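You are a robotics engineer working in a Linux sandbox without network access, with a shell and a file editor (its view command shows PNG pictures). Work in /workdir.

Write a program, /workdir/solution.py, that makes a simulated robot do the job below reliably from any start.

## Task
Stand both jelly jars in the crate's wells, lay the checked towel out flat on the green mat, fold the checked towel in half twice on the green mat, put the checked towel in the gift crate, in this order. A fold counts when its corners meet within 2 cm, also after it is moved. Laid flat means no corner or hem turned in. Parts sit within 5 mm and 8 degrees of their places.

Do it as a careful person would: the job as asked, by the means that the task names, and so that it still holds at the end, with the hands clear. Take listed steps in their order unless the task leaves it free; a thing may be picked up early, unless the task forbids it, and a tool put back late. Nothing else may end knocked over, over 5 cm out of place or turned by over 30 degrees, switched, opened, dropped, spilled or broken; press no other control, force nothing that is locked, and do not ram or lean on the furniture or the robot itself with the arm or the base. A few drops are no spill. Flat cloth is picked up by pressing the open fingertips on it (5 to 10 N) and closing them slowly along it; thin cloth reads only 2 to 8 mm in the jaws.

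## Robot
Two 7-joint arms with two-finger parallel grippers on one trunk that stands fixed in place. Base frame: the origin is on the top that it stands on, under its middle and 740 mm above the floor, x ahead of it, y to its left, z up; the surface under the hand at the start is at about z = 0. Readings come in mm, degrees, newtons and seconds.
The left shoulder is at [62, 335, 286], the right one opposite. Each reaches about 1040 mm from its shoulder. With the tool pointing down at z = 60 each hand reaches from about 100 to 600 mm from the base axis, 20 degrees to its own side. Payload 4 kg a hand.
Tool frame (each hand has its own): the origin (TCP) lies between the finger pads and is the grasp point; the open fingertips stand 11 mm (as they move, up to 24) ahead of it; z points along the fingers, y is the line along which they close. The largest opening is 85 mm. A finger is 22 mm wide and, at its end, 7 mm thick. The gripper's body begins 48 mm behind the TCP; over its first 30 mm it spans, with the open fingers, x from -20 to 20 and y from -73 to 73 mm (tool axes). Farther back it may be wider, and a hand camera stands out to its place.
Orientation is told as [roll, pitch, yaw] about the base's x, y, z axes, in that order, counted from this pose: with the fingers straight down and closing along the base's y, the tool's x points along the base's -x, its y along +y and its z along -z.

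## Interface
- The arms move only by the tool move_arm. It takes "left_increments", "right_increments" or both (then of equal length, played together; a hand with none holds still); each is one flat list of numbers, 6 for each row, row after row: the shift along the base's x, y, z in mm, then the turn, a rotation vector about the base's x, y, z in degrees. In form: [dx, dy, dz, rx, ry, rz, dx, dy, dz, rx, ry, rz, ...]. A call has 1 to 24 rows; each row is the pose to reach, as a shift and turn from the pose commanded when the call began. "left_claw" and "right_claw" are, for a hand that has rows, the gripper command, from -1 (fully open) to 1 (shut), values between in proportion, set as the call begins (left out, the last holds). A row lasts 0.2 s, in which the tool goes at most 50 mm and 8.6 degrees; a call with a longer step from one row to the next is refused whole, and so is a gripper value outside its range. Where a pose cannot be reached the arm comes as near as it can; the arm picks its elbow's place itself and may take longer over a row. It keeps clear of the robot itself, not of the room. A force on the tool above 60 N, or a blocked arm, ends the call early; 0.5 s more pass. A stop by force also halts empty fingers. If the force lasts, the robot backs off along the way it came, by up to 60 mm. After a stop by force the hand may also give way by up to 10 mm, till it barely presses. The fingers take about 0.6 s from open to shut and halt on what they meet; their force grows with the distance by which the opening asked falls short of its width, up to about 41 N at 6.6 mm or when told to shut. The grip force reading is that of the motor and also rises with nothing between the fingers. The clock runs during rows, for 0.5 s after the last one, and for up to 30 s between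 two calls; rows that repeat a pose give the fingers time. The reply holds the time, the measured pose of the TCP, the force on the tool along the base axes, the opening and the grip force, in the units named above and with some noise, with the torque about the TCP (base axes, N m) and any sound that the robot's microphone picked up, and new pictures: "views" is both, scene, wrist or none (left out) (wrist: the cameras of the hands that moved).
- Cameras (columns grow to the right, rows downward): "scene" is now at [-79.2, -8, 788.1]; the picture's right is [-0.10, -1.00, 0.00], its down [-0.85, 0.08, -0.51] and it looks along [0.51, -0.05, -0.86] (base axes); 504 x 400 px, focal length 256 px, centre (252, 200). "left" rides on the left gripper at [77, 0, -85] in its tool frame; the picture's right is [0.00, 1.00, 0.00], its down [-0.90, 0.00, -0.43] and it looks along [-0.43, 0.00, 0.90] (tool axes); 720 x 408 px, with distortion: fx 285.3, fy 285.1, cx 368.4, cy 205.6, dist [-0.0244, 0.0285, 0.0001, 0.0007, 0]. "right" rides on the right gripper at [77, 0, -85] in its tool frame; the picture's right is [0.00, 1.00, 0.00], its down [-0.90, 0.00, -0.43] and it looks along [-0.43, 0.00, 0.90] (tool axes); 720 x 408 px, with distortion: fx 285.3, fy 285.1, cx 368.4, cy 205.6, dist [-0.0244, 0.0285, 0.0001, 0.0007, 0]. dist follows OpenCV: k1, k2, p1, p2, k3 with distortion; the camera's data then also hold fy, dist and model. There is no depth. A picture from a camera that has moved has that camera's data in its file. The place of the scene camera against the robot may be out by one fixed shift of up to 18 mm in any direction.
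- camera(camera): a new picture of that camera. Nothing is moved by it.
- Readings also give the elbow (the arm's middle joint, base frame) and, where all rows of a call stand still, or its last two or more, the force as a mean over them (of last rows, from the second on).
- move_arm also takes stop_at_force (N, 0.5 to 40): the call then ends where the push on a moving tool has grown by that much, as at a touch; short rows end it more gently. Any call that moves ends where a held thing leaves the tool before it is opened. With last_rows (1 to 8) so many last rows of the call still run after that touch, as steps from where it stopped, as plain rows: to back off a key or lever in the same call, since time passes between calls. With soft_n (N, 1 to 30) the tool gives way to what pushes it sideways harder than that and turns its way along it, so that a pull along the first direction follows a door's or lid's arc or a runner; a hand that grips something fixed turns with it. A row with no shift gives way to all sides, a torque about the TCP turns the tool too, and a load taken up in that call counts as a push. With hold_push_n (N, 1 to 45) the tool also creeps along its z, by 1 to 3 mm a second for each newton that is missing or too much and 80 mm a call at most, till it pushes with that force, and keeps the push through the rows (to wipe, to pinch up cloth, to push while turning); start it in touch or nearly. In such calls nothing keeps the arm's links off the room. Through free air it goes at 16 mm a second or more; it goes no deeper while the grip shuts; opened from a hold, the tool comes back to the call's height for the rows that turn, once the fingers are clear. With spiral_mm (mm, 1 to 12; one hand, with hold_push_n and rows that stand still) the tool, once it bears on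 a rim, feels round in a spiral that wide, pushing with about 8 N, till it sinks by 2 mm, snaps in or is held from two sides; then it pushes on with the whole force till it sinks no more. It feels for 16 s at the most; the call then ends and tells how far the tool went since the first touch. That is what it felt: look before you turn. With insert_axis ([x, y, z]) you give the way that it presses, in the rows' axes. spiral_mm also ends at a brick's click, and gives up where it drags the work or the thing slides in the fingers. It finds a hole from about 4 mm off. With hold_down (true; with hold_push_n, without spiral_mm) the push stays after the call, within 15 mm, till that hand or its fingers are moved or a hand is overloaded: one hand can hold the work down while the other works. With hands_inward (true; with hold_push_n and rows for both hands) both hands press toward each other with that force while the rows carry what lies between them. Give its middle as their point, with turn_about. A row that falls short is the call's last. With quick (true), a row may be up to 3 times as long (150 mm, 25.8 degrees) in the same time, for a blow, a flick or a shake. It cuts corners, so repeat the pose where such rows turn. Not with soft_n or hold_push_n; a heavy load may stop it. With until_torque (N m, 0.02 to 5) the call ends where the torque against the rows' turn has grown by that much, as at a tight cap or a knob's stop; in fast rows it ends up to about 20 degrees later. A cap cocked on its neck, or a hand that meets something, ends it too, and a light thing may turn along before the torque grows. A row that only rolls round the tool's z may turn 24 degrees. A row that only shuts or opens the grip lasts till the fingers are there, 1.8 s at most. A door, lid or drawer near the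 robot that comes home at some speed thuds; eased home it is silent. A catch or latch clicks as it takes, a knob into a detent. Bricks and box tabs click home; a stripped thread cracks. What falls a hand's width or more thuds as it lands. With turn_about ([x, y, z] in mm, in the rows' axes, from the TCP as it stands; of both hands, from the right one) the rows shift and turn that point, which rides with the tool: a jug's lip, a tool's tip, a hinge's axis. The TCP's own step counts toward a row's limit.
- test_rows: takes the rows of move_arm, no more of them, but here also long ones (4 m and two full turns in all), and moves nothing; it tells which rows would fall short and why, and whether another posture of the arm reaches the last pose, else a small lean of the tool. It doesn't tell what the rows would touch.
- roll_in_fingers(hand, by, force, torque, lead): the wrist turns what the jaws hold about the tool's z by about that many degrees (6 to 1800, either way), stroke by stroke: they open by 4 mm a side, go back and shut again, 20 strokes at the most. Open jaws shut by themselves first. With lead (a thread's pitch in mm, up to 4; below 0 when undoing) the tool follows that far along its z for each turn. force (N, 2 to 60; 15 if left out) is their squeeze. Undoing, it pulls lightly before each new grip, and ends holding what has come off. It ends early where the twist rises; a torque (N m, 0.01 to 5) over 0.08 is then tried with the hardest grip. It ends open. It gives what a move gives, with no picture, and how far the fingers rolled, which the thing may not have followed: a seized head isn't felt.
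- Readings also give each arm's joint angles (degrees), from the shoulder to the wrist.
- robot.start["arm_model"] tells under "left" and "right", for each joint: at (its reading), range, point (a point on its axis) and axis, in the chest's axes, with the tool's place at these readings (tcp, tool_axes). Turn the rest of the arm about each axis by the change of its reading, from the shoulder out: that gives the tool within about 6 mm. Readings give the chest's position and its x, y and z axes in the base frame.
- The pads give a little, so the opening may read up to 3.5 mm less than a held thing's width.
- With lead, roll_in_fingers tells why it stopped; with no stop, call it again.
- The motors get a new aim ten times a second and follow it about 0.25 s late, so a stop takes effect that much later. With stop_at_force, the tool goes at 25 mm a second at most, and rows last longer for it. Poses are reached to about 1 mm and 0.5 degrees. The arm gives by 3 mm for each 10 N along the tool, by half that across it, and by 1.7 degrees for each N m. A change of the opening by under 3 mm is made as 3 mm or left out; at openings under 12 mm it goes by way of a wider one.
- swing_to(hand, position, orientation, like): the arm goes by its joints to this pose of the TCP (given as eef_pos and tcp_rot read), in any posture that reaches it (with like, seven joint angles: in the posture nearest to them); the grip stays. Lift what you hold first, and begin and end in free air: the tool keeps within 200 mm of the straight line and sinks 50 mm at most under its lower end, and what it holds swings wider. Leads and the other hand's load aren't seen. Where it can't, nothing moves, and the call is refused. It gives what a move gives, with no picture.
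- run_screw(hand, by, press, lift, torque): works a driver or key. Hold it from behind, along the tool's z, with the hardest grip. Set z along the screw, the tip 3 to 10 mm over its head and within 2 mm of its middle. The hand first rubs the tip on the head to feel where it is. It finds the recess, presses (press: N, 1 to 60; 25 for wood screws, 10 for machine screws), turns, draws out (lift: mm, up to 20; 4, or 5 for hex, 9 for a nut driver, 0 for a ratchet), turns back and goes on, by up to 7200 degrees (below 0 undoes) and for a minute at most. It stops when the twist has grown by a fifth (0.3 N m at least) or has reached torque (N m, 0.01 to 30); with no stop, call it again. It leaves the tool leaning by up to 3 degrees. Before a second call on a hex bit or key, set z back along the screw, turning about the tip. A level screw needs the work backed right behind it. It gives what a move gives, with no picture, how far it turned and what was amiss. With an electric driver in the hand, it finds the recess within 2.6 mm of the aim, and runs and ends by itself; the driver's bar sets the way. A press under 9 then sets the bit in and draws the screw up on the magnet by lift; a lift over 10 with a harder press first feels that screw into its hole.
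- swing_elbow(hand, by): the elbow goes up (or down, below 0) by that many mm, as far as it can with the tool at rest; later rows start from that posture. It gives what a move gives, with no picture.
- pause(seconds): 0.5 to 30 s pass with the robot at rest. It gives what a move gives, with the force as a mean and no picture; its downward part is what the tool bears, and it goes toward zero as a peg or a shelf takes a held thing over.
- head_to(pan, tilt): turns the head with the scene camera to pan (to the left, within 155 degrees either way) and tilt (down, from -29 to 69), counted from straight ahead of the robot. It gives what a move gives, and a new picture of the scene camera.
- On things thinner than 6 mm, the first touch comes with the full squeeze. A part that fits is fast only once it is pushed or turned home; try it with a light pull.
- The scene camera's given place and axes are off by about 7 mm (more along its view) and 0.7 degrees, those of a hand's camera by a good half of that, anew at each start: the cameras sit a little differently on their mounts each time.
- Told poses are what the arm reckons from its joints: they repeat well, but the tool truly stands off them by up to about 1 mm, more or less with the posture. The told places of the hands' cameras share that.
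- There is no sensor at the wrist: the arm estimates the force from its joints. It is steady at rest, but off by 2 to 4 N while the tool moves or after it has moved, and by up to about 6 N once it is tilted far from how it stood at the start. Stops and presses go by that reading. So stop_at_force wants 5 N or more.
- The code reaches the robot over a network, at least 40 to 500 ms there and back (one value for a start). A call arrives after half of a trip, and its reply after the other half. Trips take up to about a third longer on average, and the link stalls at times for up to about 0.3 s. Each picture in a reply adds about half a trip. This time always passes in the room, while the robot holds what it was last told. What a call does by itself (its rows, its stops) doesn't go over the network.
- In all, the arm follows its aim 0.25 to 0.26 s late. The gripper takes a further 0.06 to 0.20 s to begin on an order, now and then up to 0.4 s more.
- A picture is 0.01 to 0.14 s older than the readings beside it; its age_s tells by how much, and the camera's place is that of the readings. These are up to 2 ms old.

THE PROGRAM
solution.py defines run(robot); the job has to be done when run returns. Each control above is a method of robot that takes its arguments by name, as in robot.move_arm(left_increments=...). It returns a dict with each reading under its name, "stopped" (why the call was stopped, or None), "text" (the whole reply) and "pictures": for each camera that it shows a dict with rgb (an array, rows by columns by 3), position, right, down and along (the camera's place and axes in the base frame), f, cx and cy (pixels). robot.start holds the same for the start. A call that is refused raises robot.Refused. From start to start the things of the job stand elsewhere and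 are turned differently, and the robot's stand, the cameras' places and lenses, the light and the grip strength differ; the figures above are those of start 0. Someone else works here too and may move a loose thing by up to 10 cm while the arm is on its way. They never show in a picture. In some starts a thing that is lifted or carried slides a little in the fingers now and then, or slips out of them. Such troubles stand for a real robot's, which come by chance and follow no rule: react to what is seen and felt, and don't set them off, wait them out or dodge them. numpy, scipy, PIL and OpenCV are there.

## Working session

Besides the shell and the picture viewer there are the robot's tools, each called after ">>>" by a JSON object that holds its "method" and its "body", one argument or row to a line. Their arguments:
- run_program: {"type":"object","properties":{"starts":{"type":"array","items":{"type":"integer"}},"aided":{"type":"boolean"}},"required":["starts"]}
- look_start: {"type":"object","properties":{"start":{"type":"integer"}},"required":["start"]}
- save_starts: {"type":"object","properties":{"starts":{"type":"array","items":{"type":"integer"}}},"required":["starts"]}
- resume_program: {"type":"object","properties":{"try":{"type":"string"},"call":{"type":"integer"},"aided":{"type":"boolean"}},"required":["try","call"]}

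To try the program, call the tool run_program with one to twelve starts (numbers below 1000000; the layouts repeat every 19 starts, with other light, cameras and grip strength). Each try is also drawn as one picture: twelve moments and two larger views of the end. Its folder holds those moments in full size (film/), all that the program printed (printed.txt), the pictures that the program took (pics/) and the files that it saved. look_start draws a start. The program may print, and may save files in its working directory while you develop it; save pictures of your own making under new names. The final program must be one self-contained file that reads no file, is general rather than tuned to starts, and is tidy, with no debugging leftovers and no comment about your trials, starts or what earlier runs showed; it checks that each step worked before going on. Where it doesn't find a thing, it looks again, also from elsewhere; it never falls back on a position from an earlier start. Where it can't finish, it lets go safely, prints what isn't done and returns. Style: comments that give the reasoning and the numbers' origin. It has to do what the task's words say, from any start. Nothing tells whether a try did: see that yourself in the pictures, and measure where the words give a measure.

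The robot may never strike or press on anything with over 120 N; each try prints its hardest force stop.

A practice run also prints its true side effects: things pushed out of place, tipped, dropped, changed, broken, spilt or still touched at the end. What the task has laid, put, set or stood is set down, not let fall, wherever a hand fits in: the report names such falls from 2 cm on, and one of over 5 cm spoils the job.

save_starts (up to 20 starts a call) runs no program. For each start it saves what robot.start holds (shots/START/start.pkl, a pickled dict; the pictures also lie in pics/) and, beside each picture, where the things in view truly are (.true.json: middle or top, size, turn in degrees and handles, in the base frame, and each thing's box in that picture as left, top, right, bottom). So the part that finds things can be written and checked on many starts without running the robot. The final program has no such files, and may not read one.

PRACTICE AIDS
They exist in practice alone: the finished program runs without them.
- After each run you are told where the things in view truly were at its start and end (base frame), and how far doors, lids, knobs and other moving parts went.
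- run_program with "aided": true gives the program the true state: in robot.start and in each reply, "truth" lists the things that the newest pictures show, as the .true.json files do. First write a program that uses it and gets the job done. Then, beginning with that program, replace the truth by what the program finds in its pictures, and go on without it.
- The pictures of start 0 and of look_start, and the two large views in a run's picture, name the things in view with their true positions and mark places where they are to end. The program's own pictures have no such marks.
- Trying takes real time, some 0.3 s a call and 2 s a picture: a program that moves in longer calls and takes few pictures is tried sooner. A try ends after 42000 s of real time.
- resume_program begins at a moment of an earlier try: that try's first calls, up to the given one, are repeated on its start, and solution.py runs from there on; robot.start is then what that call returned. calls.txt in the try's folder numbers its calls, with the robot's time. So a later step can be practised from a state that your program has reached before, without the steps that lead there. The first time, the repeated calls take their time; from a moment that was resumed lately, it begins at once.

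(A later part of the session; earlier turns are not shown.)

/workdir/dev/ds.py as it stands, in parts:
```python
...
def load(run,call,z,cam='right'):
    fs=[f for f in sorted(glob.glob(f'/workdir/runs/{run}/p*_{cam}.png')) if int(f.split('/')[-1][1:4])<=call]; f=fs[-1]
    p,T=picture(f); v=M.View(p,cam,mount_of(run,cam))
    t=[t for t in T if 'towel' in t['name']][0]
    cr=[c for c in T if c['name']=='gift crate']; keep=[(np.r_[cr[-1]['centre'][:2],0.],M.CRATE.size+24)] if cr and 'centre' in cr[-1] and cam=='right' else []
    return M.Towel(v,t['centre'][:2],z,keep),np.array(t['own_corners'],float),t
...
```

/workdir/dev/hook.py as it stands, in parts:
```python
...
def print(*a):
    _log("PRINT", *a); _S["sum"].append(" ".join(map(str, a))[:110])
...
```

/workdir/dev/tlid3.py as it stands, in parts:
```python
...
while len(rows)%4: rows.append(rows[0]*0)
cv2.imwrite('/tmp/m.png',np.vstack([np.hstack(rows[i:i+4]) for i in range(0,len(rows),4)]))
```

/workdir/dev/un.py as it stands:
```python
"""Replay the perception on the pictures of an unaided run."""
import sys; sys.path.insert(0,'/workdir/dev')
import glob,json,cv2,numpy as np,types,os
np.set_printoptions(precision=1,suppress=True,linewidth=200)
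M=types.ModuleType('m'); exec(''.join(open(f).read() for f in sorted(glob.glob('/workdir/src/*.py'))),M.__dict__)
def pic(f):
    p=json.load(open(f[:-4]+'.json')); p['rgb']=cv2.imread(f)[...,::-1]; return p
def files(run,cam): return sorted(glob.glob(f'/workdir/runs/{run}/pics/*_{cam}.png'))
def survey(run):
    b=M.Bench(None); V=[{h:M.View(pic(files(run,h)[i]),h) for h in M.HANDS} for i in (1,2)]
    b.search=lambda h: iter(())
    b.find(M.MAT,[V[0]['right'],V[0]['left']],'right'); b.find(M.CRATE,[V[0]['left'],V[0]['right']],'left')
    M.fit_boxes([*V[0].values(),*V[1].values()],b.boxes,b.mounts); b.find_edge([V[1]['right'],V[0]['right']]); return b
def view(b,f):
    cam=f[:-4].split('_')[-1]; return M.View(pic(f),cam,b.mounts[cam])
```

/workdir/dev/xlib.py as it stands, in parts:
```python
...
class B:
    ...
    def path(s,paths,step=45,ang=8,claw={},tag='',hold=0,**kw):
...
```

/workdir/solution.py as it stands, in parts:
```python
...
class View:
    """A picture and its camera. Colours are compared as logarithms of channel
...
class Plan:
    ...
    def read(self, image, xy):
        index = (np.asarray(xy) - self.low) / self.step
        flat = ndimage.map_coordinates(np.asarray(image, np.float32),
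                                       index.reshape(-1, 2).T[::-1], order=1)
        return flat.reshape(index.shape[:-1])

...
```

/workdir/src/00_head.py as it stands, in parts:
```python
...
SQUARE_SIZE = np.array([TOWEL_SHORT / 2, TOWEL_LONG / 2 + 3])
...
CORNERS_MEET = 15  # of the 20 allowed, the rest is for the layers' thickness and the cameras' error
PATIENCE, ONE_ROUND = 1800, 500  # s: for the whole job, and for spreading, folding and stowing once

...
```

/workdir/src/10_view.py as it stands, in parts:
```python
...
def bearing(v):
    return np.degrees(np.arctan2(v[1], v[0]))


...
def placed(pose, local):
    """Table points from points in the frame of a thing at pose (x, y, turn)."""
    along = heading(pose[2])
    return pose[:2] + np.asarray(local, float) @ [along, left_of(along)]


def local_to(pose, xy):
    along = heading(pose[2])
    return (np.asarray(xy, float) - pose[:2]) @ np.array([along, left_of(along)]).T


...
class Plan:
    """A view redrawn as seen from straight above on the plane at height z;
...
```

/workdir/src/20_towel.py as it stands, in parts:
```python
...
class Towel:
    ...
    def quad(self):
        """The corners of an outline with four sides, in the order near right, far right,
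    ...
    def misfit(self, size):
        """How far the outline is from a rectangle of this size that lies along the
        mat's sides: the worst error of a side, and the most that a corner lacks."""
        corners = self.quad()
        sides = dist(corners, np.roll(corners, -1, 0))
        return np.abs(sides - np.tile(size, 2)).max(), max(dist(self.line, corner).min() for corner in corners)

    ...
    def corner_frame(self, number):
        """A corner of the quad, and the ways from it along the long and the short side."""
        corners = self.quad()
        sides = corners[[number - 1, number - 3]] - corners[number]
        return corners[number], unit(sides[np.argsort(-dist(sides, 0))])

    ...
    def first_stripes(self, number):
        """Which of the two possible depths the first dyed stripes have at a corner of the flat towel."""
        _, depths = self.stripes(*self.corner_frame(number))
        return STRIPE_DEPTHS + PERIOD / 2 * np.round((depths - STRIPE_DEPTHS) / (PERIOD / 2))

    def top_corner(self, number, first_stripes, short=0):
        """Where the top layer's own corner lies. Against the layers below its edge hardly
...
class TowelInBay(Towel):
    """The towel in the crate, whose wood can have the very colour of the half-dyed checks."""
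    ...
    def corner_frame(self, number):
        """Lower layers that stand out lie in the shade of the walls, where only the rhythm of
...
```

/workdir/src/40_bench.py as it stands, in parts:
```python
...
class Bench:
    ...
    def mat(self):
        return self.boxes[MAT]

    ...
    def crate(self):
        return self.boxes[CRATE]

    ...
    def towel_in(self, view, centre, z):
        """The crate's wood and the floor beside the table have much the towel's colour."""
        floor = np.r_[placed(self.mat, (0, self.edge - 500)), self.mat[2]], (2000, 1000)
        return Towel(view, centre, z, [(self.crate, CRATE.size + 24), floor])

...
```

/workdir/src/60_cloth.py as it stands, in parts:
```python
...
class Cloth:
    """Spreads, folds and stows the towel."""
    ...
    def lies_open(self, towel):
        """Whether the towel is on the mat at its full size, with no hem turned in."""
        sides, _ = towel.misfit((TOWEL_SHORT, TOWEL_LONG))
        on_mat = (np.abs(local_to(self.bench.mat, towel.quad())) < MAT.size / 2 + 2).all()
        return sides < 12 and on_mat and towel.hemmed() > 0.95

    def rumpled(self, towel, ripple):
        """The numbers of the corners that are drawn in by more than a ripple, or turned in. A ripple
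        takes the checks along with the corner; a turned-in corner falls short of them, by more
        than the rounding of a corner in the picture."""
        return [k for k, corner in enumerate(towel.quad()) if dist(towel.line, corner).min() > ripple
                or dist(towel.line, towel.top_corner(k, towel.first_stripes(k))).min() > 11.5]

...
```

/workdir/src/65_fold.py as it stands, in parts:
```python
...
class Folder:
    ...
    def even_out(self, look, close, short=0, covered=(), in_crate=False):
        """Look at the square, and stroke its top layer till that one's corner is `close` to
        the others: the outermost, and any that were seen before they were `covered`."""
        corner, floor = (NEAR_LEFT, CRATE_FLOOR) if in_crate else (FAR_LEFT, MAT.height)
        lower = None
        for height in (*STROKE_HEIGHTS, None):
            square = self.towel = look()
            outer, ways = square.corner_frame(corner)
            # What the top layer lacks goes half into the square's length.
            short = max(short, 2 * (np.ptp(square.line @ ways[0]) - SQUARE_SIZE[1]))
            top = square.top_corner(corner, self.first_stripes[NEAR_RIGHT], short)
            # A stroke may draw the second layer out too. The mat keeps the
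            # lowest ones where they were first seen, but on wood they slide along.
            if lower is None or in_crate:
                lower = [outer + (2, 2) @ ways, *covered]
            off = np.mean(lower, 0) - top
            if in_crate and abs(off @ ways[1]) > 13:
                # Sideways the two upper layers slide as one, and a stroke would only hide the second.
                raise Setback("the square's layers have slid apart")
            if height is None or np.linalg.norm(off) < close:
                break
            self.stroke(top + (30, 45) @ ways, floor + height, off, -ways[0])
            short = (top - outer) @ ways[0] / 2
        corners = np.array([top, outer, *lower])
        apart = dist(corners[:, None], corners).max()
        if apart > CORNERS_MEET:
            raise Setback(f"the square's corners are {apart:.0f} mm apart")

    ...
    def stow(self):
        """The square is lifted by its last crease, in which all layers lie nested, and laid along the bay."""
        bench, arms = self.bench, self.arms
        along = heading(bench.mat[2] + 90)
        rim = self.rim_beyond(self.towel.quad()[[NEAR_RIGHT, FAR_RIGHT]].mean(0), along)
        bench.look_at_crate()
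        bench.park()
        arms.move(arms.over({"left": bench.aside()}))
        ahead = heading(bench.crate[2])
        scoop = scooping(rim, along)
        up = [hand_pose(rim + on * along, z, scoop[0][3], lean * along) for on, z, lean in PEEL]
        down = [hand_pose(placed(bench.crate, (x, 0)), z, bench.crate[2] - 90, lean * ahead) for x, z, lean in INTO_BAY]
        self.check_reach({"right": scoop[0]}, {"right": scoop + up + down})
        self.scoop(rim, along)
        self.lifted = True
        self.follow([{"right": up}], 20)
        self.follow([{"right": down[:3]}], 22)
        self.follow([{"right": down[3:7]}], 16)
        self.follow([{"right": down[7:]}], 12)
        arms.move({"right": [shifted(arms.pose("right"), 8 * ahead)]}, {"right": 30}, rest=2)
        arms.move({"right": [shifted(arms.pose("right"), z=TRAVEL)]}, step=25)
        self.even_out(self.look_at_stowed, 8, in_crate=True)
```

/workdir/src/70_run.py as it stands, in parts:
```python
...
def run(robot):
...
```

```bash
cd /workdir; cat > /tmp/r2.py <<'E'
import sys; sys.path.insert(0,'/workdir/dev')
from un import *
from multiprocessing import Pool
cv2.setNumThreads(1)
def f(run):
    b=survey(run); ims=[]; out=[run]; fsr=None; c=M.Cloth(b)
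    for fn in files(run,'right')[3:]:
        v=view(b,fn); n=fn.split('/')[-1][:3]
        lc=M.local_to(b.crate,v.place[:2]); bay=abs(lc[1])<15 and abs(v.place[2]-315)<12
        if not bay and abs(v.place[1]-(b.mat[1]-160))<90 and v.place[2]<400 and abs(v.told_axes[0][0])>.95 and abs(v.place[0]-420)<6: continue
        if bay:
            B=np.r_[M.placed(b.crate,M.BAY_MIDDLE),b.crate[2]]; t=M.TowelInBay(v,B[:2],13,B)
            if t.area==0: continue
            o,w=t.corner_frame(3); short=max(0,2*(np.ptp(t.line@w[0])-M.SQUARE_SIZE[1])); out.append(f'  {n} bay top-outer(len,side) {(t.top_corner(3,fsr[0],short)-o)@w.T}'); mid=B[:2]; half=np.array([160,160])
        else:
            t=b.towel_in(v,b.mat[:2]+(50,0),6.)
            if t.area<15000 or t.cut.any(): continue
            a=t.area/436/297
            if a>.9:
                t=b.towel_in(v,b.mat[:2]+(50,0),3.)
                if c.lies_open(t): fsr=[t.first_stripes(k) for k in range(4)]; out.append(f'  {n} flat {c.rumpled(t,12.5)}'); state=n
                continue
            if fsr is None: continue
            box=np.sort(cv2.minAreaRect(np.float32(t.line))[1])
            if box.prod()>1.22*t.area or box[0]>200: continue
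            o,w=t.corner_frame(2); mid=t.line.mean(0)
            if a>.38: out.append(f'  {n} strip misfit {np.array(t.misfit(M.STRIP_SIZE-(0,26)))} T1-outer {(t.top_corner(2,fsr[2])-o)@w.T}'); half=np.array([240,240])
            else:
                short=max(0,2*(np.ptp(t.line@w[0])-M.SQUARE_SIZE[1])); out.append(f'  {n} sq misfit {np.array(t.misfit(M.SQUARE_SIZE))} top-outer {(t.top_corner(2,fsr[0],short)-o)@w.T}'); half=np.array([160,160])
        P=M.Plan(v,mid-half,mid+half,8,half[0]/110); im=np.ascontiguousarray(P.rgb[:220,:220,::-1].astype(np.uint8)[::-1]); cv2.putText(im,run[-3:]+' '+n,(2,14),0,.5,(255,255,0),2); ims.append(im)
    return '\n'.join(out),ims
with Pool(2) as p: R=p.map(f,[f'103_start{k}' for k in (323,338,330,340)],1)
ims=[]
for o,i in R: print(o); ims+=i
while len(ims)%9: ims.append(ims[0]*0)
cv2.imwrite('/tmp/m.png',np.vstack([np.hstack(ims[i:i+9]) for i in range(0,len(ims),9)]))
E
python3 /tmp/r2.py
```

```text
103_start323
  120 flat []
  143 strip misfit [4.5 4. ] T1-outer [4.7 0.8]
  163 sq misfit [ 4.9 10. ] top-outer [15.3 -0.5]
  171 sq misfit [5.  8.7] top-outer [10.7  4.5]
  187 sq misfit [33.8  4.3] top-outer [-2.3 -2.3]
  195 sq misfit [33.6  6.8] top-outer [24.9  1.7]
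  203 sq misfit [35.9 12.8] top-outer [22.6  5.2]
  210 sq misfit [35.8 12.3] top-outer [21.8  5.4]
  215 sq misfit [34.1 12.9] top-outer [20.7  5.1]
  308 flat []
  333 flat []
  355 strip misfit [2.4 3.9] T1-outer [-4.4 24.2]
  359 strip misfit [7.  4.6] T1-outer [-3.3 26.4]
  420 flat []
  442 strip misfit [17.1  4.3] T1-outer [ 1.1 10.7]
  446 strip misfit [13.8  5.8] T1-outer [-0.3 12.5]
  576 flat []
  597 strip misfit [3.8 3.5] T1-outer [ 0.2 -2.8]
  615 sq misfit [2.4 5.7] top-outer [3.1 5.7]
  630 sq misfit [38.9  3.7] top-outer [ 3.9 18.8]
  638 sq misfit [38.8  7.2] top-outer [13.1  0.9]
  645 sq misfit [38.6  6.6] top-outer [7.  0.3]
  667 bay top-outer(len,side) [19.3 10.9]
  672 bay top-outer(len,side) [16.4 11.3]
  677 bay top-outer(len,side) [16.  13.5]
  682 bay top-outer(len,side) [12.5 13. ]
103_start338
  159 flat []
  183 strip misfit [4.6 3.1] T1-outer [3.4 1. ]
  203 sq misfit [4.5 5.9] top-outer [3.1 2.3]
  218 sq misfit [48.6  4.2] top-outer [19.4 -4.3]
  223 sq misfit [48.9  3.4] top-outer [21.8 -4.8]
  345 flat []
  367 strip misfit [3.  2.3] T1-outer [ 1.2 -0.9]
  386 sq misfit [5.  6.8] top-outer [5.2 1. ]
  401 sq misfit [28.5  5.9] top-outer [13.8  2.3]
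  409 sq misfit [28.7  5.9] top-outer [7.1 2.5]
  431 bay top-outer(len,side) [41.5  7.4]
  437 bay top-outer(len,side) [26.2 18.8]
  442 bay top-outer(len,side) [26.2 19.5]
  566 flat []
  611 flat []
  631 strip misfit [1.8 3.6] T1-outer [1.4 0.5]
  650 sq misfit [4.8 8.9] top-outer [8.5 0.8]
  664 sq misfit [46.3  4.2] top-outer [16.6  3.2]
  671 sq misfit [46.2  2.7] top-outer [3.5 3. ]
  693 bay top-outer(len,side) [ 9.3 11.4]
103_start330
  123 flat []
  147 strip misfit [3.6 2.6] T1-outer [2.9 1.8]
  167 sq misfit [3.5 4.7] top-outer [14.8  2.4]
  184 sq misfit [29.1  4.5] top-outer [22.6  4.2]
  193 sq misfit [29.1  8.2] top-outer [18.8  3.6]
  197 sq misfit [26.6  8.1] top-outer [18.1  2.7]
  298 flat []
  321 strip misfit [2.1 3.6] T1-outer [ 2.6 -4. ]
  340 sq misfit [3.9 5.3] top-outer [3.8 0.4]
  356 sq misfit [29.5  5.6] top-outer [15.   2.7]
  365 sq misfit [31.1  3.4] top-outer [2.4 4.2]
  387 bay top-outer(len,side) [ 2.1 10.2]
103_start340
  144 flat []
  167 strip misfit [2. 4.] T1-outer [0.  0.1]
  187 sq misfit [4.6 4.3] top-outer [4.5 1.5]
  202 sq misfit [43.6  3.6] top-outer [-1.  14.1]
  210 sq misfit [44.6  2.8] top-outer [27.7  9.7]
  214 sq misfit [44.8  3.2] top-outer [25.8  9.9]
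  230 sq misfit [69.4  7.7] top-outer [16.3 14.6]
  252 sq misfit [71.6  7.7] top-outer [ 7.7 17.8]
  332 flat []
  353 strip misfit [3.3 3.6] T1-outer [ 0.3 -0.6]
  372 sq misfit [3.  4.7] top-outer [4.4 4.4]
  387 sq misfit [29.9  6. ] top-outer [20.4 -1.1]
  396 sq misfit [31.3  3.7] top-outer [6.4 1.3]
  418 bay top-outer(len,side) [5.7 0.9]
```

View /tmp/m.png

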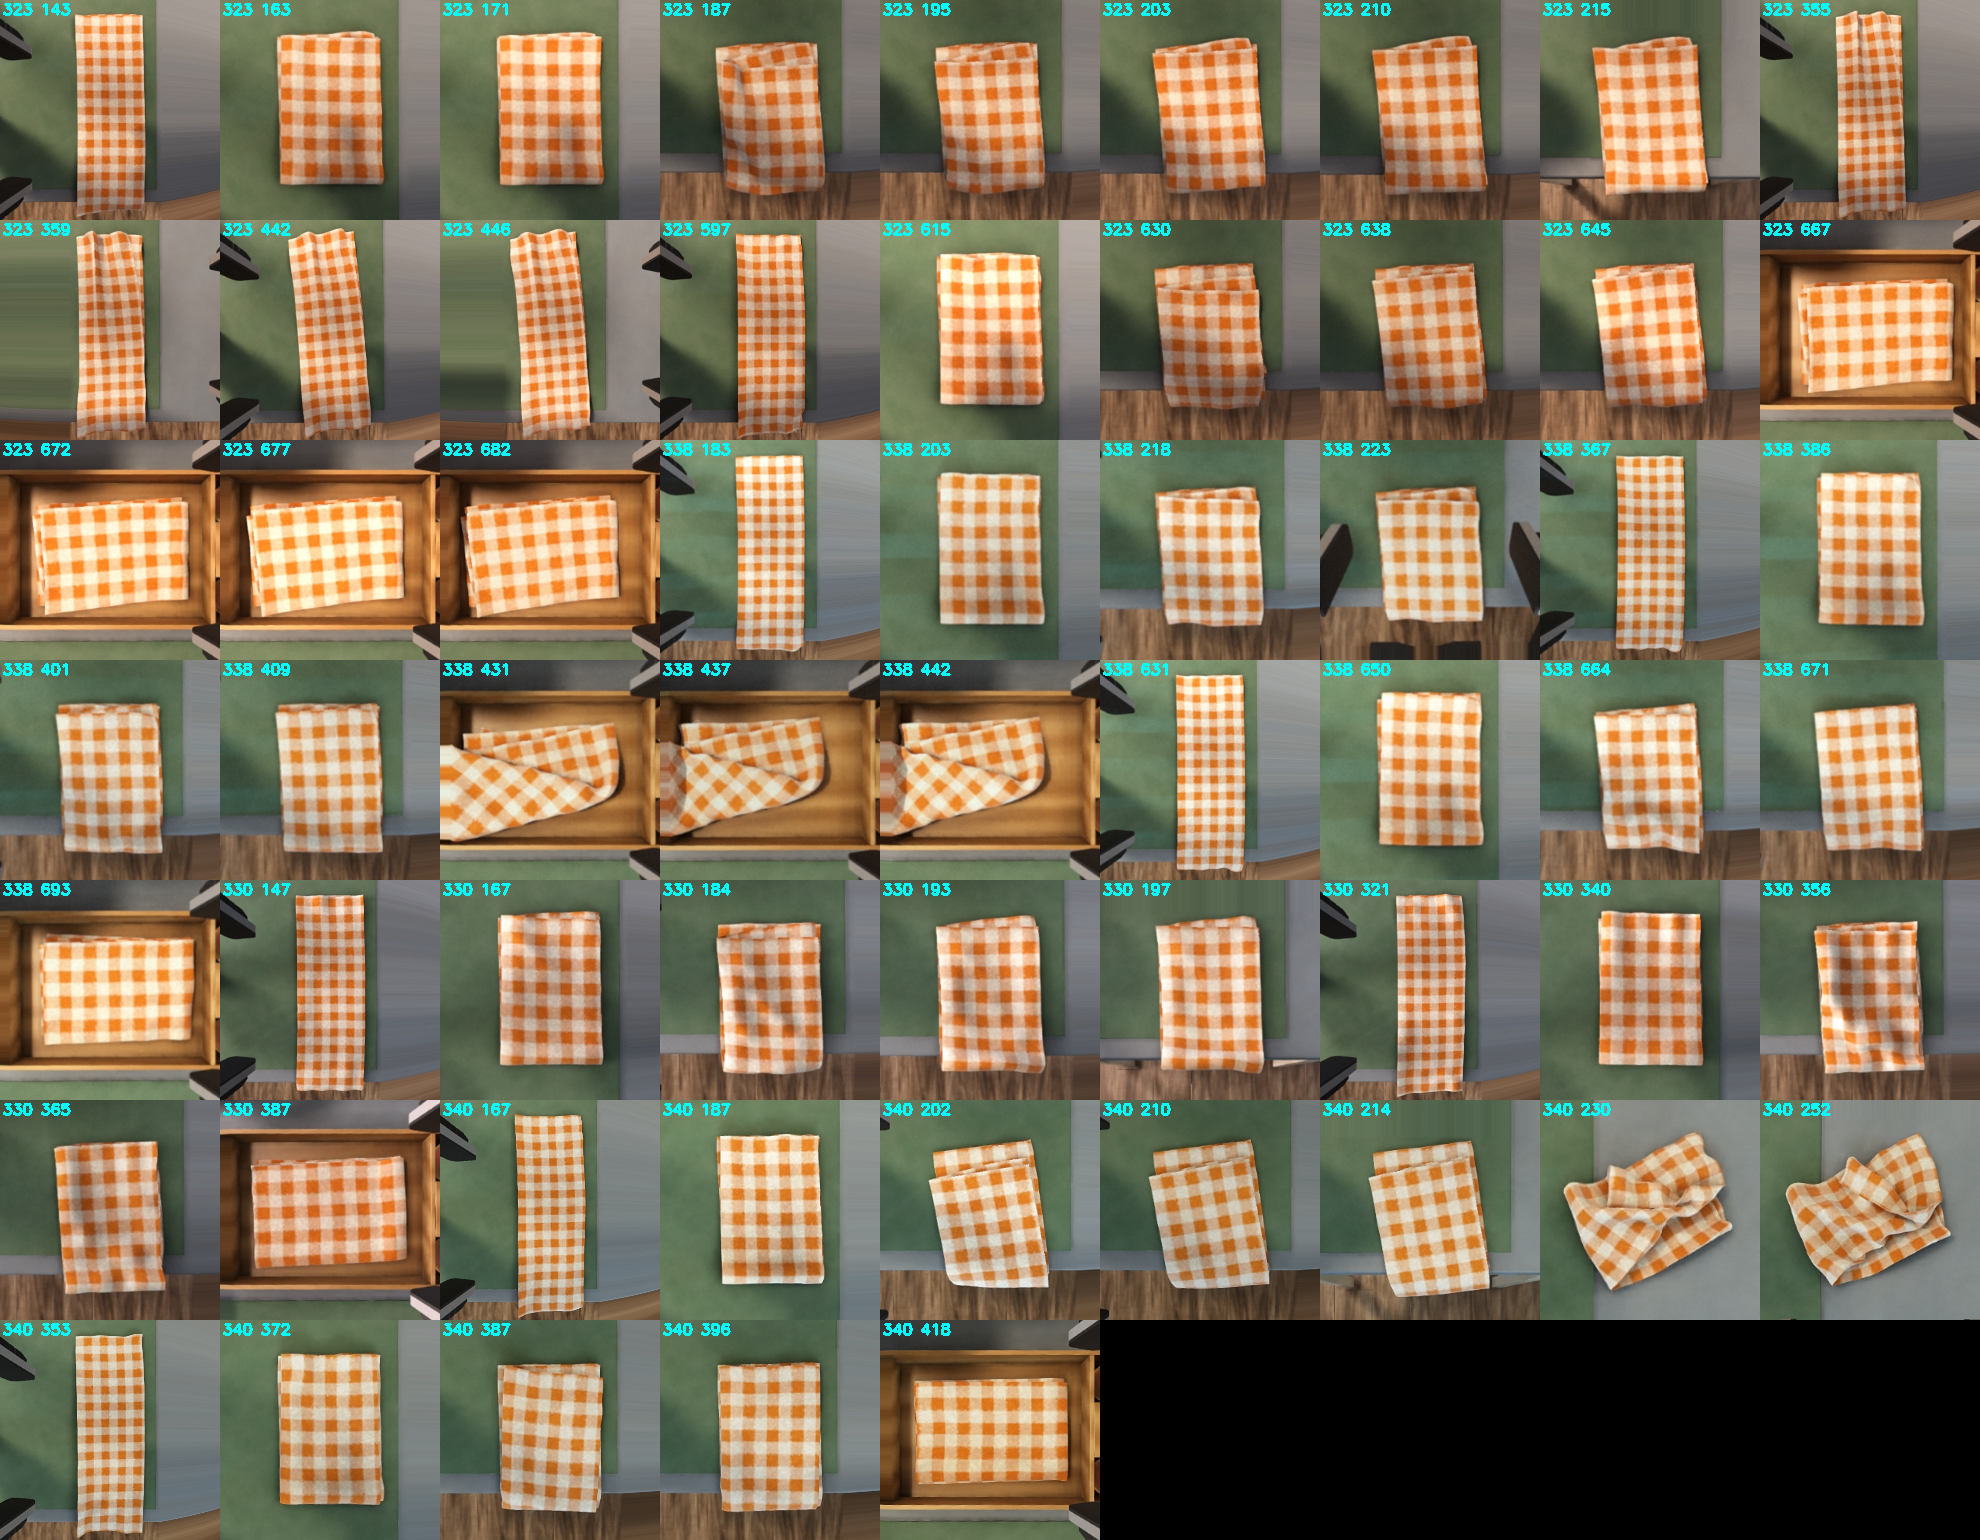

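```bash
cd /workdir; cat > /tmp/r3.py <<'E'
import sys; sys.path.insert(0,'/workdir/dev')
from un import *
from multiprocessing import Pool
import pickle
cv2.setNumThreads(1)
def f(run):
    b=survey(run); out=[]; fsr=None; c=M.Cloth(b); last=None; first=None; sq=None
    for fn in files(run,'right')[3:]:
        v=view(b,fn); n=fn.split('/')[-1][:3]
        lc=M.local_to(b.crate,v.place[:2]); bay=abs(lc[1])<15 and abs(v.place[2]-315)<12
        if not bay and abs(v.place[1]-(b.mat[1]-160))<90 and v.place[2]<400 and abs(v.told_axes[0][0])>.95 and abs(v.place[0]-420)<6: continue
        if bay:
            if last is None: continue
            B=np.r_[M.placed(b.crate,M.BAY_MIDDLE),b.crate[2]]; t=M.TowelInBay(v,B[:2],13,B)
            if t.area==0: continue
            o,w=t.corner_frame(3); r,_=t.corner_frame(0); short=max(0,2*(np.ptp(t.line@w[0])-M.SQUARE_SIZE[1])); top=t.top_corner(3,fsr[0],short)
            out.append(f'{run[-3:]} {n} sq(rot,side) {sq} edge0 {first} edgeN {last} bay(len,side) {(top-o)@w.T} width {(r-o)@w[1]:.0f} rot {M.bearing(w[0])-b.crate[2]:.1f} y {M.local_to(B,t.quad()[[1,2]].mean(0))[1]:.0f}'); last=first=None
        else:
            if v.place[2]<335: continue
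            t=b.towel_in(v,b.mat[:2]+(50,0),10.)
            if t.area<15000 or t.cut.any(): continue
            a=t.area/436/297
            if a>.9:
                t=b.towel_in(v,b.mat[:2]+(50,0),3.)
                if c.lies_open(t): fsr=[t.first_stripes(k) for k in range(4)]; last=first=None
                continue
            if fsr is None or a>.38: continue
            box=np.sort(cv2.minAreaRect(np.float32(t.line))[1])
            if box.prod()>1.22*t.area or box[0]>200: continue
            q=t.quad(); o,w=t.corner_frame(2); short=max(0,2*(np.ptp(t.line@w[0])-M.SQUARE_SIZE[1])); d=(t.top_corner(2,fsr[0],short)-o)@w.T
            rot=M.bearing(q[3]-q[0]+q[2]-q[1])-90-b.mat[2]
            if M.local_to(b.mat,t.line.mean(0))[1]>-100: sq=np.array([rot,d[1]]); continue
            last=np.array([rot,d[0],d[1]]); first=last if first is None else first
    return '\n'.join(out)
with Pool(2) as p:
    for o in p.imap(f,[os.path.basename(d) for d in sorted(glob.glob('/workdir/runs/10[03]_*')) if d[-3:] not in('309','310')]): print(o,flush=True)
E
python3 /tmp/r3.py
```

```text
304 242 sq(rot,side) [2.4 3.6] edge0 [ 5.6  1.8 -7.3] edgeN [5.1 3.  5.5] bay(len,side) [13.3  5.8] width 154 rot 3.2 y -1
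305 242 sq(rot,side) None edge0 [ 0.9 26.9  1. ] edgeN [1.2 8.7 1.3] bay(len,side) [7.9 0.9] width 147 rot 1.6 y 1

308 246 sq(rot,side) [0.7 7.6] edge0 [ 6.2  0.9 23.8] edgeN [7.2 4.9 1.9] bay(len,side) [8.4 2.7] width 153 rot 2.3 y 15
312 227 sq(rot,side) [1.2 2.2] edge0 [ 2.5 14.7  3.9] edgeN [2.5 2.4 5.5] bay(len,side) [5.1 7.4] width 152 rot 1.4 y 2
314 332 sq(rot,side) [ 1.3 -0.6] edge0 [ 2.5 15.7  2. ] edgeN [3.1 5.  3.2] bay(len,side) [7.3 0.9] width 148 rot 1.8 y -1
315 264 sq(rot,side) [ 1.  -1.7] edge0 [ 0.1 12.7  1.2] edgeN [0.2 2.1 2.2] bay(len,side) [6.4 2.7] width 154 rot -2.5 y 2
317 401 sq(rot,side) [1.  3.1] edge0 [2.  1.9 3.5] edgeN [2.  1.9 3.5] bay(len,side) [8.5 4.9] width 145 rot -0.7 y -1
320 230 sq(rot,side) [1.4 1.3] edge0 [ 1.5 18.4  6.9] edgeN [1.4 7.3 3.8] bay(len,side) [7.5 6.6] width 152 rot 3.1 y 8
322 264 sq(rot,side) [0.8 1.3] edge0 [ 2.7 15.2  5.4] edgeN [ 2.6 12.   3.4] bay(len,side) [10.1  3.7] width 149 rot 1.7 y -0
323 667 sq(rot,side) [1.6 4.9] edge0 [ 5.2  2.9 18.3] edgeN [6.6 6.5 0.4] bay(len,side) [19.3 10.9] width 161 rot 1.2 y -4
325 213 sq(rot,side) [ 2.2 -4.2] edge0 [ 1.7 13.4  5.2] edgeN [1.2 5.1 3.2] bay(len,side) [ 8.2 18.5] width 162 rot -1.1 y -2

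328 232 sq(rot,side) [1.6 2. ] edge0 [ 0.5 15.3  2.8] edgeN [1.1 6.5 1.4] bay(len,side) [6.6 6.6] width 151 rot -0.9 y -1
329 234 sq(rot,side) [0.4 1.4] edge0 [ 2.9 -2.2 27. ] edgeN [ 4.3 12.1  1.9] bay(len,side) [13.2  8.2] width 154 rot 1.4 y -1
330 387 sq(rot,side) [ 0.6 -0.4] edge0 [ 3.3 13.8  2.7] edgeN [3.3 1.2 2.5] bay(len,side) [ 2.1 10.2] width 156 rot 2.5 y -0
332 324 sq(rot,side) [ 1.1 -0.9] edge0 [1.  8.3 0.7] edgeN [1.  8.3 0.7] bay(len,side) [23.1 13.5] width 150 rot 4.5 y 4
334 408 sq(rot,side) [ 0.9 -1.4] edge0 [ 0.9 15.3  3.7] edgeN [0.7 2.6 2. ] bay(len,side) [ 4.2 11.4] width 154 rot -1.7 y 0
335 241 sq(rot,side) [0.5 9. ] edge0 [3.  4.4 9.2] edgeN [3.1 5.1 2.8] bay(len,side) [1.9 3.8] width 157 rot 0.7 y -2
337 230 sq(rot,side) [ 1.7 -0. ] edge0 [ 1.  15.5  6.9] edgeN [ 1.1 10.5  4.6] bay(len,side) [12.8  7.3] width 152 rot -1.9 y -2
338 431 sq(rot,side) [ 1.2 -0.4] edge0 [ 2.4 13.   1.5] edgeN [2.4 6.  1.9] bay(len,side) [41.5  7.4] width 179 rot 4.1 y 13
338 693 sq(rot,side) [ 1.  -0.5] edge0 [ 4.1 15.9  2.5] edgeN [4.2 2.6 2.1] bay(len,side) [ 9.3 11.4] width 157 rot 1.4 y -0
340 418 sq(rot,side) [1.3 4. ] edge0 [ 0.4 19.6 -1.9] edgeN [1.3 6.2 0.6] bay(len,side) [5.7 0.9] width 148 rot 2.2 y 7
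```

```bash
cd /workdir; python3 - <<'E'
p='src/65_fold.py'; s=open(p).read()
a='''            if in_crate and abs(off @ ways[1]) > 13:
                # Sideways the two upper layers slide as one, and a stroke would only hide the second.
'''
assert a in s
s=s.replace(a,'''            if in_crate and (top - outer) @ ways[1] > LAYERS_SLIDE:
                # Sideways the two upper layers slide as one, and a stroke would only hide the second.
''')
s=s.replace("self.even_out(self.look_at_stowed, 8, in_crate=True)","self.even_out(self.look_at_stowed, 10, in_crate=True)")
open(p,'w').write(s)
p='src/00_head.py'; s=open(p).read()
s=s.replace("PATIENCE, ONE_ROUND = 1800, 500","LAYERS_SLIDE = 10  # sideways; with as much lengthwise and the layers' height, corners are still under 20 apart\nPATIENCE, ONE_ROUND = 2000, 400")
open(p,'w').write(s)
E
sed -n '/^class TowelInBay/,/^class Tip/p' src/20_towel.py; dev/build.sh; python3 dev/mock2.py 0 | tail -6; python3 - <<'E'
import sys; sys.path.insert(0,'/workdir/dev')
from un import *
import pickle
V=pickle.load(open('/tmp/bayv.pkl','rb'))
# every picture of the bay must get through the check without an exception
for k,ns in {338:(431,437,442,693),323:(667,682),332:(324,329,335,340),326:(240,),340:(418,)}.items():
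    crate,mount,mat=V[k]; bay=np.r_[M.placed(crate,M.BAY_MIDDLE),crate[2]]
    for n in ns:
        t=M.TowelInBay(M.View(pic(f'/workdir/runs/103_start{k}/pics/{n}_right.png'),'right',mount),bay[:2],13,bay)
        print(k,n,t.corner_frame(3)[0],end=' | ')
E
awk 'length>120{print FILENAME": "FNR}' solution.py
```

```text
class TowelInBay(Towel):
    """The towel in the crate, whose wood can have the very colour of the half-dyed checks."""

    def segment(self, bay):
        """The white and the dark checks form a chessboard that reaches every edge, so its hull
        is the outline. They are the palest and the darkest quarter of the cloth in the bay's middle."""
        plan = self.plan
        self.floor = plan.inside(bay, BAY_SIZE + 8)
        middle = plan.inside(bay, (3 * PERIOD, 3 * PERIOD))
        white, half, dark = np.percentile(self.dye[middle], (12, 50, 88))
        red = blur(plan.rgb[..., 0], 1)
        if dark - half < 0.6:
            return np.zeros_like(middle)
        checks = np.zeros_like(middle)
        for shade, least in ((self.dye < 0.4 * white + 0.6 * half, 0.8), (self.dye > 0.3 * half + 0.7 * dark, 0.94)):
            checks |= shade & (red > least * np.median(red[shade & middle]))
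        checks &= plan.seen & self.floor
        checks = cv2.morphologyEx(checks.astype(np.uint8), cv2.MORPH_OPEN, disc(1))
        parts, count = ndimage.label(cv2.dilate(checks, disc(4)))
        if count == 0:
            return np.zeros_like(middle)
        checks *= parts == np.bincount(parts.ravel())[1:].argmax() + 1
        return cv2.fillConvexPoly(np.zeros_like(checks), cv2.convexHull(cv2.findNonZero(checks)), 1) > 0

    def corner_frame(self, number):
        """Lower layers that stand out lie in the shade of the walls, where only the rhythm of
        their checks shows. It is followed outward from both sides till it fails for 5 mm."""
        corner, ways = super().corner_frame(number)
        run, out = np.arange(10, 10 + 2 * PERIOD, 1.5), np.arange(30.0)
        # Such a layer is a wedge that is widest at the corner, so that end counts most.
        weight = np.linspace(1.5, 0.5, len(run))
        beyond = []
        for along, inward in (ways[::-1], ways):
            points = corner + run[:, None] * along - out[:, None, None] * inward
            dye = np.minimum(self.plan.read(self.dye, points), 2.2)
            dye = weight * (dye - np.average(dye, 1, weight)[:, None])
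            # White beside half-dyed checks swings by 0.2 at least, the grain of wood by 0.1 at most.
            swing = np.abs(dye @ np.exp(2j * np.pi * run / PERIOD)) * 2 / len(run)
            cloth = (swing > 0.12) & (self.plan.read(self.floor, points).min(1) > 0.5)
            beyond.append(next(mm for mm in range(len(out) + 1) if not cloth[mm:mm + 5].any()))
        return corner - beyond @ ways, ways


class Tip:
2061 solution.py
Both jars stand in their wells.
The towel lies flat on the mat.
It is folded twice.
It lies in the crate.
/tmp/tmpuphtxp6o
338 431 [131.  259.3] | 338 437 [136.9 251.8] | 338 442 [137.4 253. ] | 338 693 [164.2 263.3] | 323 667 [159.8 251.8] | 323 682 [137.1 247.3] | 332 324 [162.5 262.9] | 332 329 [145.1 258.1] | 332 335 [134.4 266.6] | 332 340 [130.2 274.1] | 326 240 [158.5 253.6] | 340 418 [157.9 254. ] | 
```

```bash
cd /workdir; cat src/*.py | md5sum; md5sum solution.py; cp solution.py dev/clean_104.py; ls runs | tail -2
```

```text
0f31c7be3d5246de3cfaf75bf7720ff0  -
0f31c7be3d5246de3cfaf75bf7720ff0  solution.py
103_start338
103_start340
```

>>> {"method": "run_program", "body": {
  "starts": [342,344,346,348,350,352,354,356,358,360]
}}

```text
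start 342: the program ran to its end; ended at 485 s after 189 calls; force stops 0; side effects: none; picture: runs/104_start342/film.png
truly, at the start (base frame, mm): cactus jelly jar middle [569.0, 264.0, 41.0], turned -40.0 degrees; cactus jelly jar middle [442.0, 357.0, 41.0], turned 64.0 degrees; checked towel middle [578.0, -309.0, 25.0], its own corners [[684.0, -408.0, 25.0], [593.0, -399.0, 1.0], [488.0, -209.0, 1.0], [617.0, -369.0, 46.0]], 19% lying open; green mat top [285.0, -220.0, 2.0], turned 90.0 degrees; gift crate top [269.0, 185.0, 5.0], turned 90.0 degrees; gift crate middle [303.0, 185.0, 20.0], turned 90.0 degrees
truly, at the end (base frame, mm): cactus jelly jar middle [440.0, 118.0, 46.0], turned -33.0 degrees; cactus jelly jar middle [440.0, 253.0, 46.0], turned 60.0 degrees; checked towel middle [268.0, 188.0, 8.0], its own corners [[161.0, 255.0, 8.0], [171.0, 257.0, 14.0], [170.0, 260.0, 6.0], [162.0, 255.0, 6.0]], 26% lying open; green mat top [285.0, -220.0, 2.0], turned 90.0 degrees; gift crate top [269.0, 185.0, 5.0], turned 90.0 degrees; gift crate middle [303.0, 185.0, 20.0], turned 90.0 degrees
Both jars stand in their wells.
The towel lies flat on the mat.
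It is folded twice.
It lies in the crate.

start 344: the program ran to its end; ended at 451 s after 179 calls; force stops 0; side effects: none; picture: runs/104_start344/film.png
truly, at the start (base frame, mm): cactus jelly jar middle [558.0, 366.0, 41.0], turned 148.0 degrees; cactus jelly jar middle [370.0, 410.0, 41.0], turned -112.0 degrees; checked towel middle [608.0, -293.0, 25.0], its own corners [[690.0, -415.0, 14.0], [601.0, -389.0, 12.0], [572.0, -209.0, 4.0], [649.0, -346.0, 46.0]], 19% lying open; green mat top [285.0, -220.0, 2.0], turned 90.0 degrees; gift crate top [269.0, 185.0, 5.0], turned 90.0 degrees; gift crate middle [303.0, 185.0, 20.0], turned 90.0 degrees
truly, at the end (base frame, mm): cactus jelly jar middle [438.0, 118.0, 46.0], turned 146.0 degrees; cactus jelly jar middle [440.0, 251.0, 46.0], turned -124.0 degrees; checked towel middle [275.0, 189.0, 9.0], its own corners [[174.0, 259.0, 6.0], [170.0, 255.0, 7.0], [168.0, 258.0, 8.0], [174.0, 254.0, 14.0]], 26% lying open; green mat top [285.0, -220.0, 2.0], turned 90.0 degrees; gift crate top [269.0, 185.0, 5.0], turned 90.0 degrees; gift crate middle [303.0, 185.0, 20.0], turned 90.0 degrees
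Both jars stand in their wells.
Trying the towel again: stopped in row 21 (right hand): the held thing left the tool; the commanded pose is now the measured one
The towel lies flat on the mat.
It is folded twice.
It lies in the crate.

start 346: the program ran to its end; ended at 524 s after 202 calls; force stops 0; side effects: none; picture: runs/104_start346/film.png
truly, at the start (base frame, mm): cactus jelly jar middle [558.0, 291.0, 41.0], turned 145.0 degrees; cactus jelly jar middle [402.0, 381.0, 41.0], turned -11.0 degrees; checked towel middle [635.0, -311.0, 22.0], its own corners [[725.0, -433.0, 18.0], [639.0, -435.0, 1.0], [592.0, -214.0, 1.0], [697.0, -307.0, 3.0]], 21% lying open; green mat top [285.0, -270.0, 2.0], turned 90.0 degrees; gift crate top [269.0, 135.0, 5.0], turned 90.0 degrees; gift crate middle [303.0, 135.0, 20.0], turned 90.0 degrees
truly, at the end (base frame, mm): cactus jelly jar middle [440.0, 69.0, 46.0], turned 149.0 degrees; cactus jelly jar middle [441.0, 203.0, 46.0], turned -19.0 degrees; checked towel middle [265.0, 136.0, 9.0], its own corners [[162.0, 206.0, 6.0], [159.0, 197.0, 11.0], [154.0, 200.0, 13.0], [163.0, 200.0, 13.0]], 26% lying open; green mat top [285.0, -270.0, 2.0], turned 90.0 degrees; gift crate top [269.0, 135.0, 5.0], turned 90.0 degrees; gift crate middle [303.0, 135.0, 20.0], turned 90.0 degrees
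Both jars stand in their wells.
The towel lies flat on the mat.
It is folded twice.
It lies in the crate.

start 348: the program ran to its end; ended at 1439 s after 506 calls; force stops 0; side effects: none; picture: runs/104_start348/film.png
truly, at the start (base frame, mm): cactus jelly jar middle [602.0, 305.0, 41.0], turned 139.0 degrees; cactus jelly jar middle [216.0, 349.0, 41.0], turned 72.0 degrees; checked towel middle [526.0, -273.0, 22.0], its own corners [[584.0, -413.0, 12.0], [505.0, -369.0, 3.0], [470.0, -180.0, 3.0], [581.0, -290.0, 43.0]], 22% lying open; green mat top [285.0, -220.0, 2.0], turned 90.0 degrees; gift crate top [269.0, 185.0, 5.0], turned 90.0 degrees; gift crate middle [303.0, 185.0, 20.0], turned 90.0 degrees
truly, at the end (base frame, mm): cactus jelly jar middle [439.0, 119.0, 46.0], turned 142.0 degrees; cactus jelly jar middle [441.0, 252.0, 46.0], turned 63.0 degrees; checked towel middle [271.0, 189.0, 9.0], its own corners [[170.0, 258.0, 6.0], [165.0, 253.0, 11.0], [164.0, 254.0, 12.0], [167.0, 250.0, 14.0]], 26% lying open; green mat top [285.0, -220.0, 2.0], turned 90.0 degrees; gift crate top [269.0, 185.0, 5.0], turned 90.0 degrees; gift crate middle [303.0, 185.0, 20.0], turned 90.0 degrees
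Both jars stand in their wells.
The towel lies flat on the mat.
Beginning the towel again: the first fold is not even
The towel lies flat on the mat.
It is folded twice.
Beginning the towel again: the square's layers have slid apart
The towel lies flat on the mat.
It is folded twice.
It lies in the crate.

start 350: the program ran to its end; ended at 1077 s after 425 calls; force stops 0; side effects: none; picture: runs/104_start350/film.png
truly, at the start (base frame, mm): cactus jelly jar middle [602.0, 107.0, 41.0], turned -107.0 degrees; cactus jelly jar middle [385.0, 293.0, 41.0], turned -155.0 degrees; checked towel middle [609.0, -328.0, 17.0], its own corners [[696.0, -443.0, 1.0], [609.0, -446.0, 1.0], [575.0, -245.0, 1.0], [663.0, -223.0, 1.0]], 29% lying open; green mat top [285.0, -320.0, 2.0], turned 90.0 degrees; gift crate top [269.0, 85.0, 5.0], turned 90.0 degrees; gift crate middle [303.0, 85.0, 20.0], turned 90.0 degrees
truly, at the end (base frame, mm): cactus jelly jar middle [440.0, 19.0, 46.0], turned -84.0 degrees; cactus jelly jar middle [441.0, 152.0, 46.0], turned -148.0 degrees; checked towel middle [264.0, 88.0, 9.0], its own corners [[159.0, 158.0, 17.0], [158.0, 156.0, 9.0], [159.0, 146.0, 9.0], [159.0, 148.0, 6.0]], 27% lying open; green mat top [285.0, -320.0, 2.0], turned 90.0 degrees; gift crate top [269.0, 85.0, 5.0], turned 90.0 degrees; gift crate middle [303.0, 85.0, 20.0], turned 90.0 degrees
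Both jars stand in their wells.
The towel lies flat on the mat.
It is folded twice.
Beginning the towel again: the square's layers have slid apart
The towel lies flat on the mat.
It is folded twice.
It lies in the crate.

start 352: the program ran to its end; ended at 985 s after 341 calls; force stops 0; side effects: none; picture: runs/104_start352/film.png
truly, at the start (base frame, mm): cactus jelly jar middle [503.0, 331.0, 41.0], turned -52.0 degrees; cactus jelly jar middle [343.0, 267.0, 41.0], turned 154.0 degrees; checked towel middle [579.0, -367.0, 21.0], its own corners [[683.0, -474.0, 15.0], [629.0, -474.0, 19.0], [496.0, -275.0, 1.0], [633.0, -389.0, 48.0]], 23% lying open; green mat top [285.0, -320.0, 2.0], turned 90.0 degrees; gift crate top [269.0, 85.0, 5.0], turned 90.0 degrees; gift crate middle [303.0, 85.0, 20.0], turned 90.0 degrees
truly, at the end (base frame, mm): cactus jelly jar middle [439.0, 152.0, 46.0], turned -53.0 degrees; cactus jelly jar middle [438.0, 18.0, 46.0], turned 168.0 degrees; checked towel middle [248.0, 85.0, 9.0], its own corners [[138.0, 137.0, 19.0], [151.0, 132.0, 13.0], [145.0, 146.0, 23.0], [140.0, 144.0, 26.0]], 27% lying open; green mat top [285.0, -320.0, 2.0], turned 90.0 degrees; gift crate top [269.0, 85.0, 5.0], turned 90.0 degrees; gift crate middle [303.0, 85.0, 20.0], turned 90.0 degrees
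Both jars stand in their wells.
Trying the towel again: stopped in row 13 (left hand): the held thing left the tool; the commanded pose is now the measured one
The towel lies flat on the mat.
It is folded twice.
It lies in the crate.

start 354: the program ran to its end; ended at 984 s after 350 calls; force stops 0; side effects: none; picture: runs/104_start354/film.png
truly, at the start (base frame, mm): cactus jelly jar middle [502.0, 411.0, 41.0], turned 110.0 degrees; cactus jelly jar middle [402.0, 355.0, 41.0], turned 73.0 degrees; checked towel middle [536.0, -251.0, 18.0], its own corners [[594.0, -391.0, 25.0], [531.0, -359.0, 6.0], [516.0, -159.0, 1.0], [619.0, -147.0, 1.0]], 24% lying open; green mat top [285.0, -220.0, 2.0], turned 90.0 degrees; gift crate top [269.0, 185.0, 5.0], turned 90.0 degrees; gift crate middle [303.0, 185.0, 20.0], turned 90.0 degrees
truly, at the end (base frame, mm): cactus jelly jar middle [440.0, 251.0, 46.0], turned 100.0 degrees; cactus jelly jar middle [439.0, 117.0, 46.0], turned 69.0 degrees; checked towel middle [270.0, 188.0, 8.0], its own corners [[162.0, 251.0, 7.0], [168.0, 252.0, 6.0], [170.0, 255.0, 20.0], [166.0, 254.0, 19.0]], 26% lying open; green mat top [285.0, -220.0, 2.0], turned 90.0 degrees; gift crate top [269.0, 185.0, 5.0], turned 90.0 degrees; gift crate middle [303.0, 185.0, 20.0], turned 90.0 degrees
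Both jars stand in their wells.
The towel lies flat on the mat.
It is folded twice.
Beginning the towel again: the square's corners are 19 mm apart
The towel lies flat on the mat.
It is folded twice.
It lies in the crate.

start 356: the program ran to its end; ended at 504 s after 200 calls; force stops 0; side effects: none; picture: runs/104_start356/film.png
truly, at the start (base frame, mm): cactus jelly jar middle [352.0, 363.0, 41.0], turned 134.0 degrees; cactus jelly jar middle [241.0, 369.0, 41.0], turned 99.0 degrees; checked towel middle [567.0, -307.0, 21.0], its own corners [[688.0, -391.0, 6.0], [610.0, -407.0, 1.0], [472.0, -226.0, 1.0], [613.0, -372.0, 38.0]], 21% lying open; green mat top [235.0, -270.0, 2.0], turned 90.0 degrees; gift crate top [219.0, 135.0, 5.0], turned 90.0 degrees; gift crate middle [253.0, 135.0, 20.0], turned 90.0 degrees
truly, at the end (base frame, mm): cactus jelly jar middle [389.0, 70.0, 46.0], turned 123.0 degrees; cactus jelly jar middle [388.0, 201.0, 46.0], turned 84.0 degrees; checked towel middle [215.0, 136.0, 9.0], its own corners [[103.0, 200.0, 9.0], [115.0, 202.0, 13.0], [111.0, 206.0, 6.0], [106.0, 197.0, 7.0]], 26% lying open; green mat top [235.0, -270.0, 2.0], turned 90.0 degrees; gift crate top [219.0, 135.0, 5.0], turned 90.0 degrees; gift crate middle [253.0, 135.0, 20.0], turned 90.0 degrees
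Trying a jar again: stopped in row 3 (left hand): the held thing left the tool; the commanded pose is now the measured one
Both jars stand in their wells.
The towel lies flat on the mat.
It is folded twice.
It lies in the crate.

start 358: the program ran to its end; ended at 578 s after 215 calls; force stops 0; side effects: none; picture: runs/104_start358/film.png
truly, at the start (base frame, mm): cactus jelly jar middle [236.0, 285.0, 41.0], turned 85.0 degrees; cactus jelly jar middle [469.0, 362.0, 41.0], turned 150.0 degrees; checked towel middle [536.0, -354.0, 20.0], its own corners [[625.0, -412.0, 1.0], [514.0, -468.0, 1.0], [469.0, -250.0, 1.0], [627.0, -359.0, 1.0]], 22% lying open; green mat top [235.0, -270.0, 2.0], turned 90.0 degrees; gift crate top [219.0, 135.0, 5.0], turned 90.0 degrees; gift crate middle [253.0, 135.0, 20.0], turned 90.0 degrees
truly, at the end (base frame, mm): cactus jelly jar middle [389.0, 68.0, 46.0], turned 101.0 degrees; cactus jelly jar middle [389.0, 202.0, 46.0], turned 146.0 degrees; checked towel middle [221.0, 139.0, 8.0], its own corners [[123.0, 210.0, 6.0], [116.0, 209.0, 7.0], [115.0, 210.0, 8.0], [121.0, 208.0, 11.0]], 27% lying open; green mat top [235.0, -270.0, 2.0], turned 90.0 degrees; gift crate top [219.0, 135.0, 5.0], turned 90.0 degrees; gift crate middle [253.0, 135.0, 20.0], turned 90.0 degrees
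Both jars stand in their wells.
The towel lies flat on the mat.
It is folded twice.
It lies in the crate.

start 360: the program ran to its end; ended at 519 s after 197 calls; force stops 0; side effects: none; picture: runs/104_start360/film.png
truly, at the start (base frame, mm): cactus jelly jar middle [502.0, 362.0, 41.0], turned 11.0 degrees; cactus jelly jar middle [308.0, 383.0, 41.0], turned 7.0 degrees; checked towel middle [578.0, -341.0, 27.0], its own corners [[660.0, -450.0, 19.0], [568.0, -422.0, 4.0], [536.0, -258.0, 1.0], [565.0, -369.0, 61.0]], 18% lying open; green mat top [285.0, -220.0, 2.0], turned 90.0 degrees; gift crate top [269.0, 185.0, 5.0], turned 90.0 degrees; gift crate middle [303.0, 185.0, 20.0], turned 90.0 degrees
truly, at the end (base frame, mm): cactus jelly jar middle [440.0, 119.0, 46.0], turned 7.0 degrees; cactus jelly jar middle [440.0, 252.0, 46.0], turned -4.0 degrees; checked towel middle [265.0, 187.0, 8.0], its own corners [[162.0, 254.0, 6.0], [158.0, 248.0, 7.0], [157.0, 250.0, 8.0], [164.0, 250.0, 10.0]], 26% lying open; green mat top [285.0, -220.0, 2.0], turned 90.0 degrees; gift crate top [269.0, 185.0, 5.0], turned 90.0 degrees; gift crate middle [303.0, 185.0, 20.0], turned 90.0 degrees
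Both jars stand in their wells.
The towel lies flat on the mat.
It is folded twice.
It lies in the crate.
```

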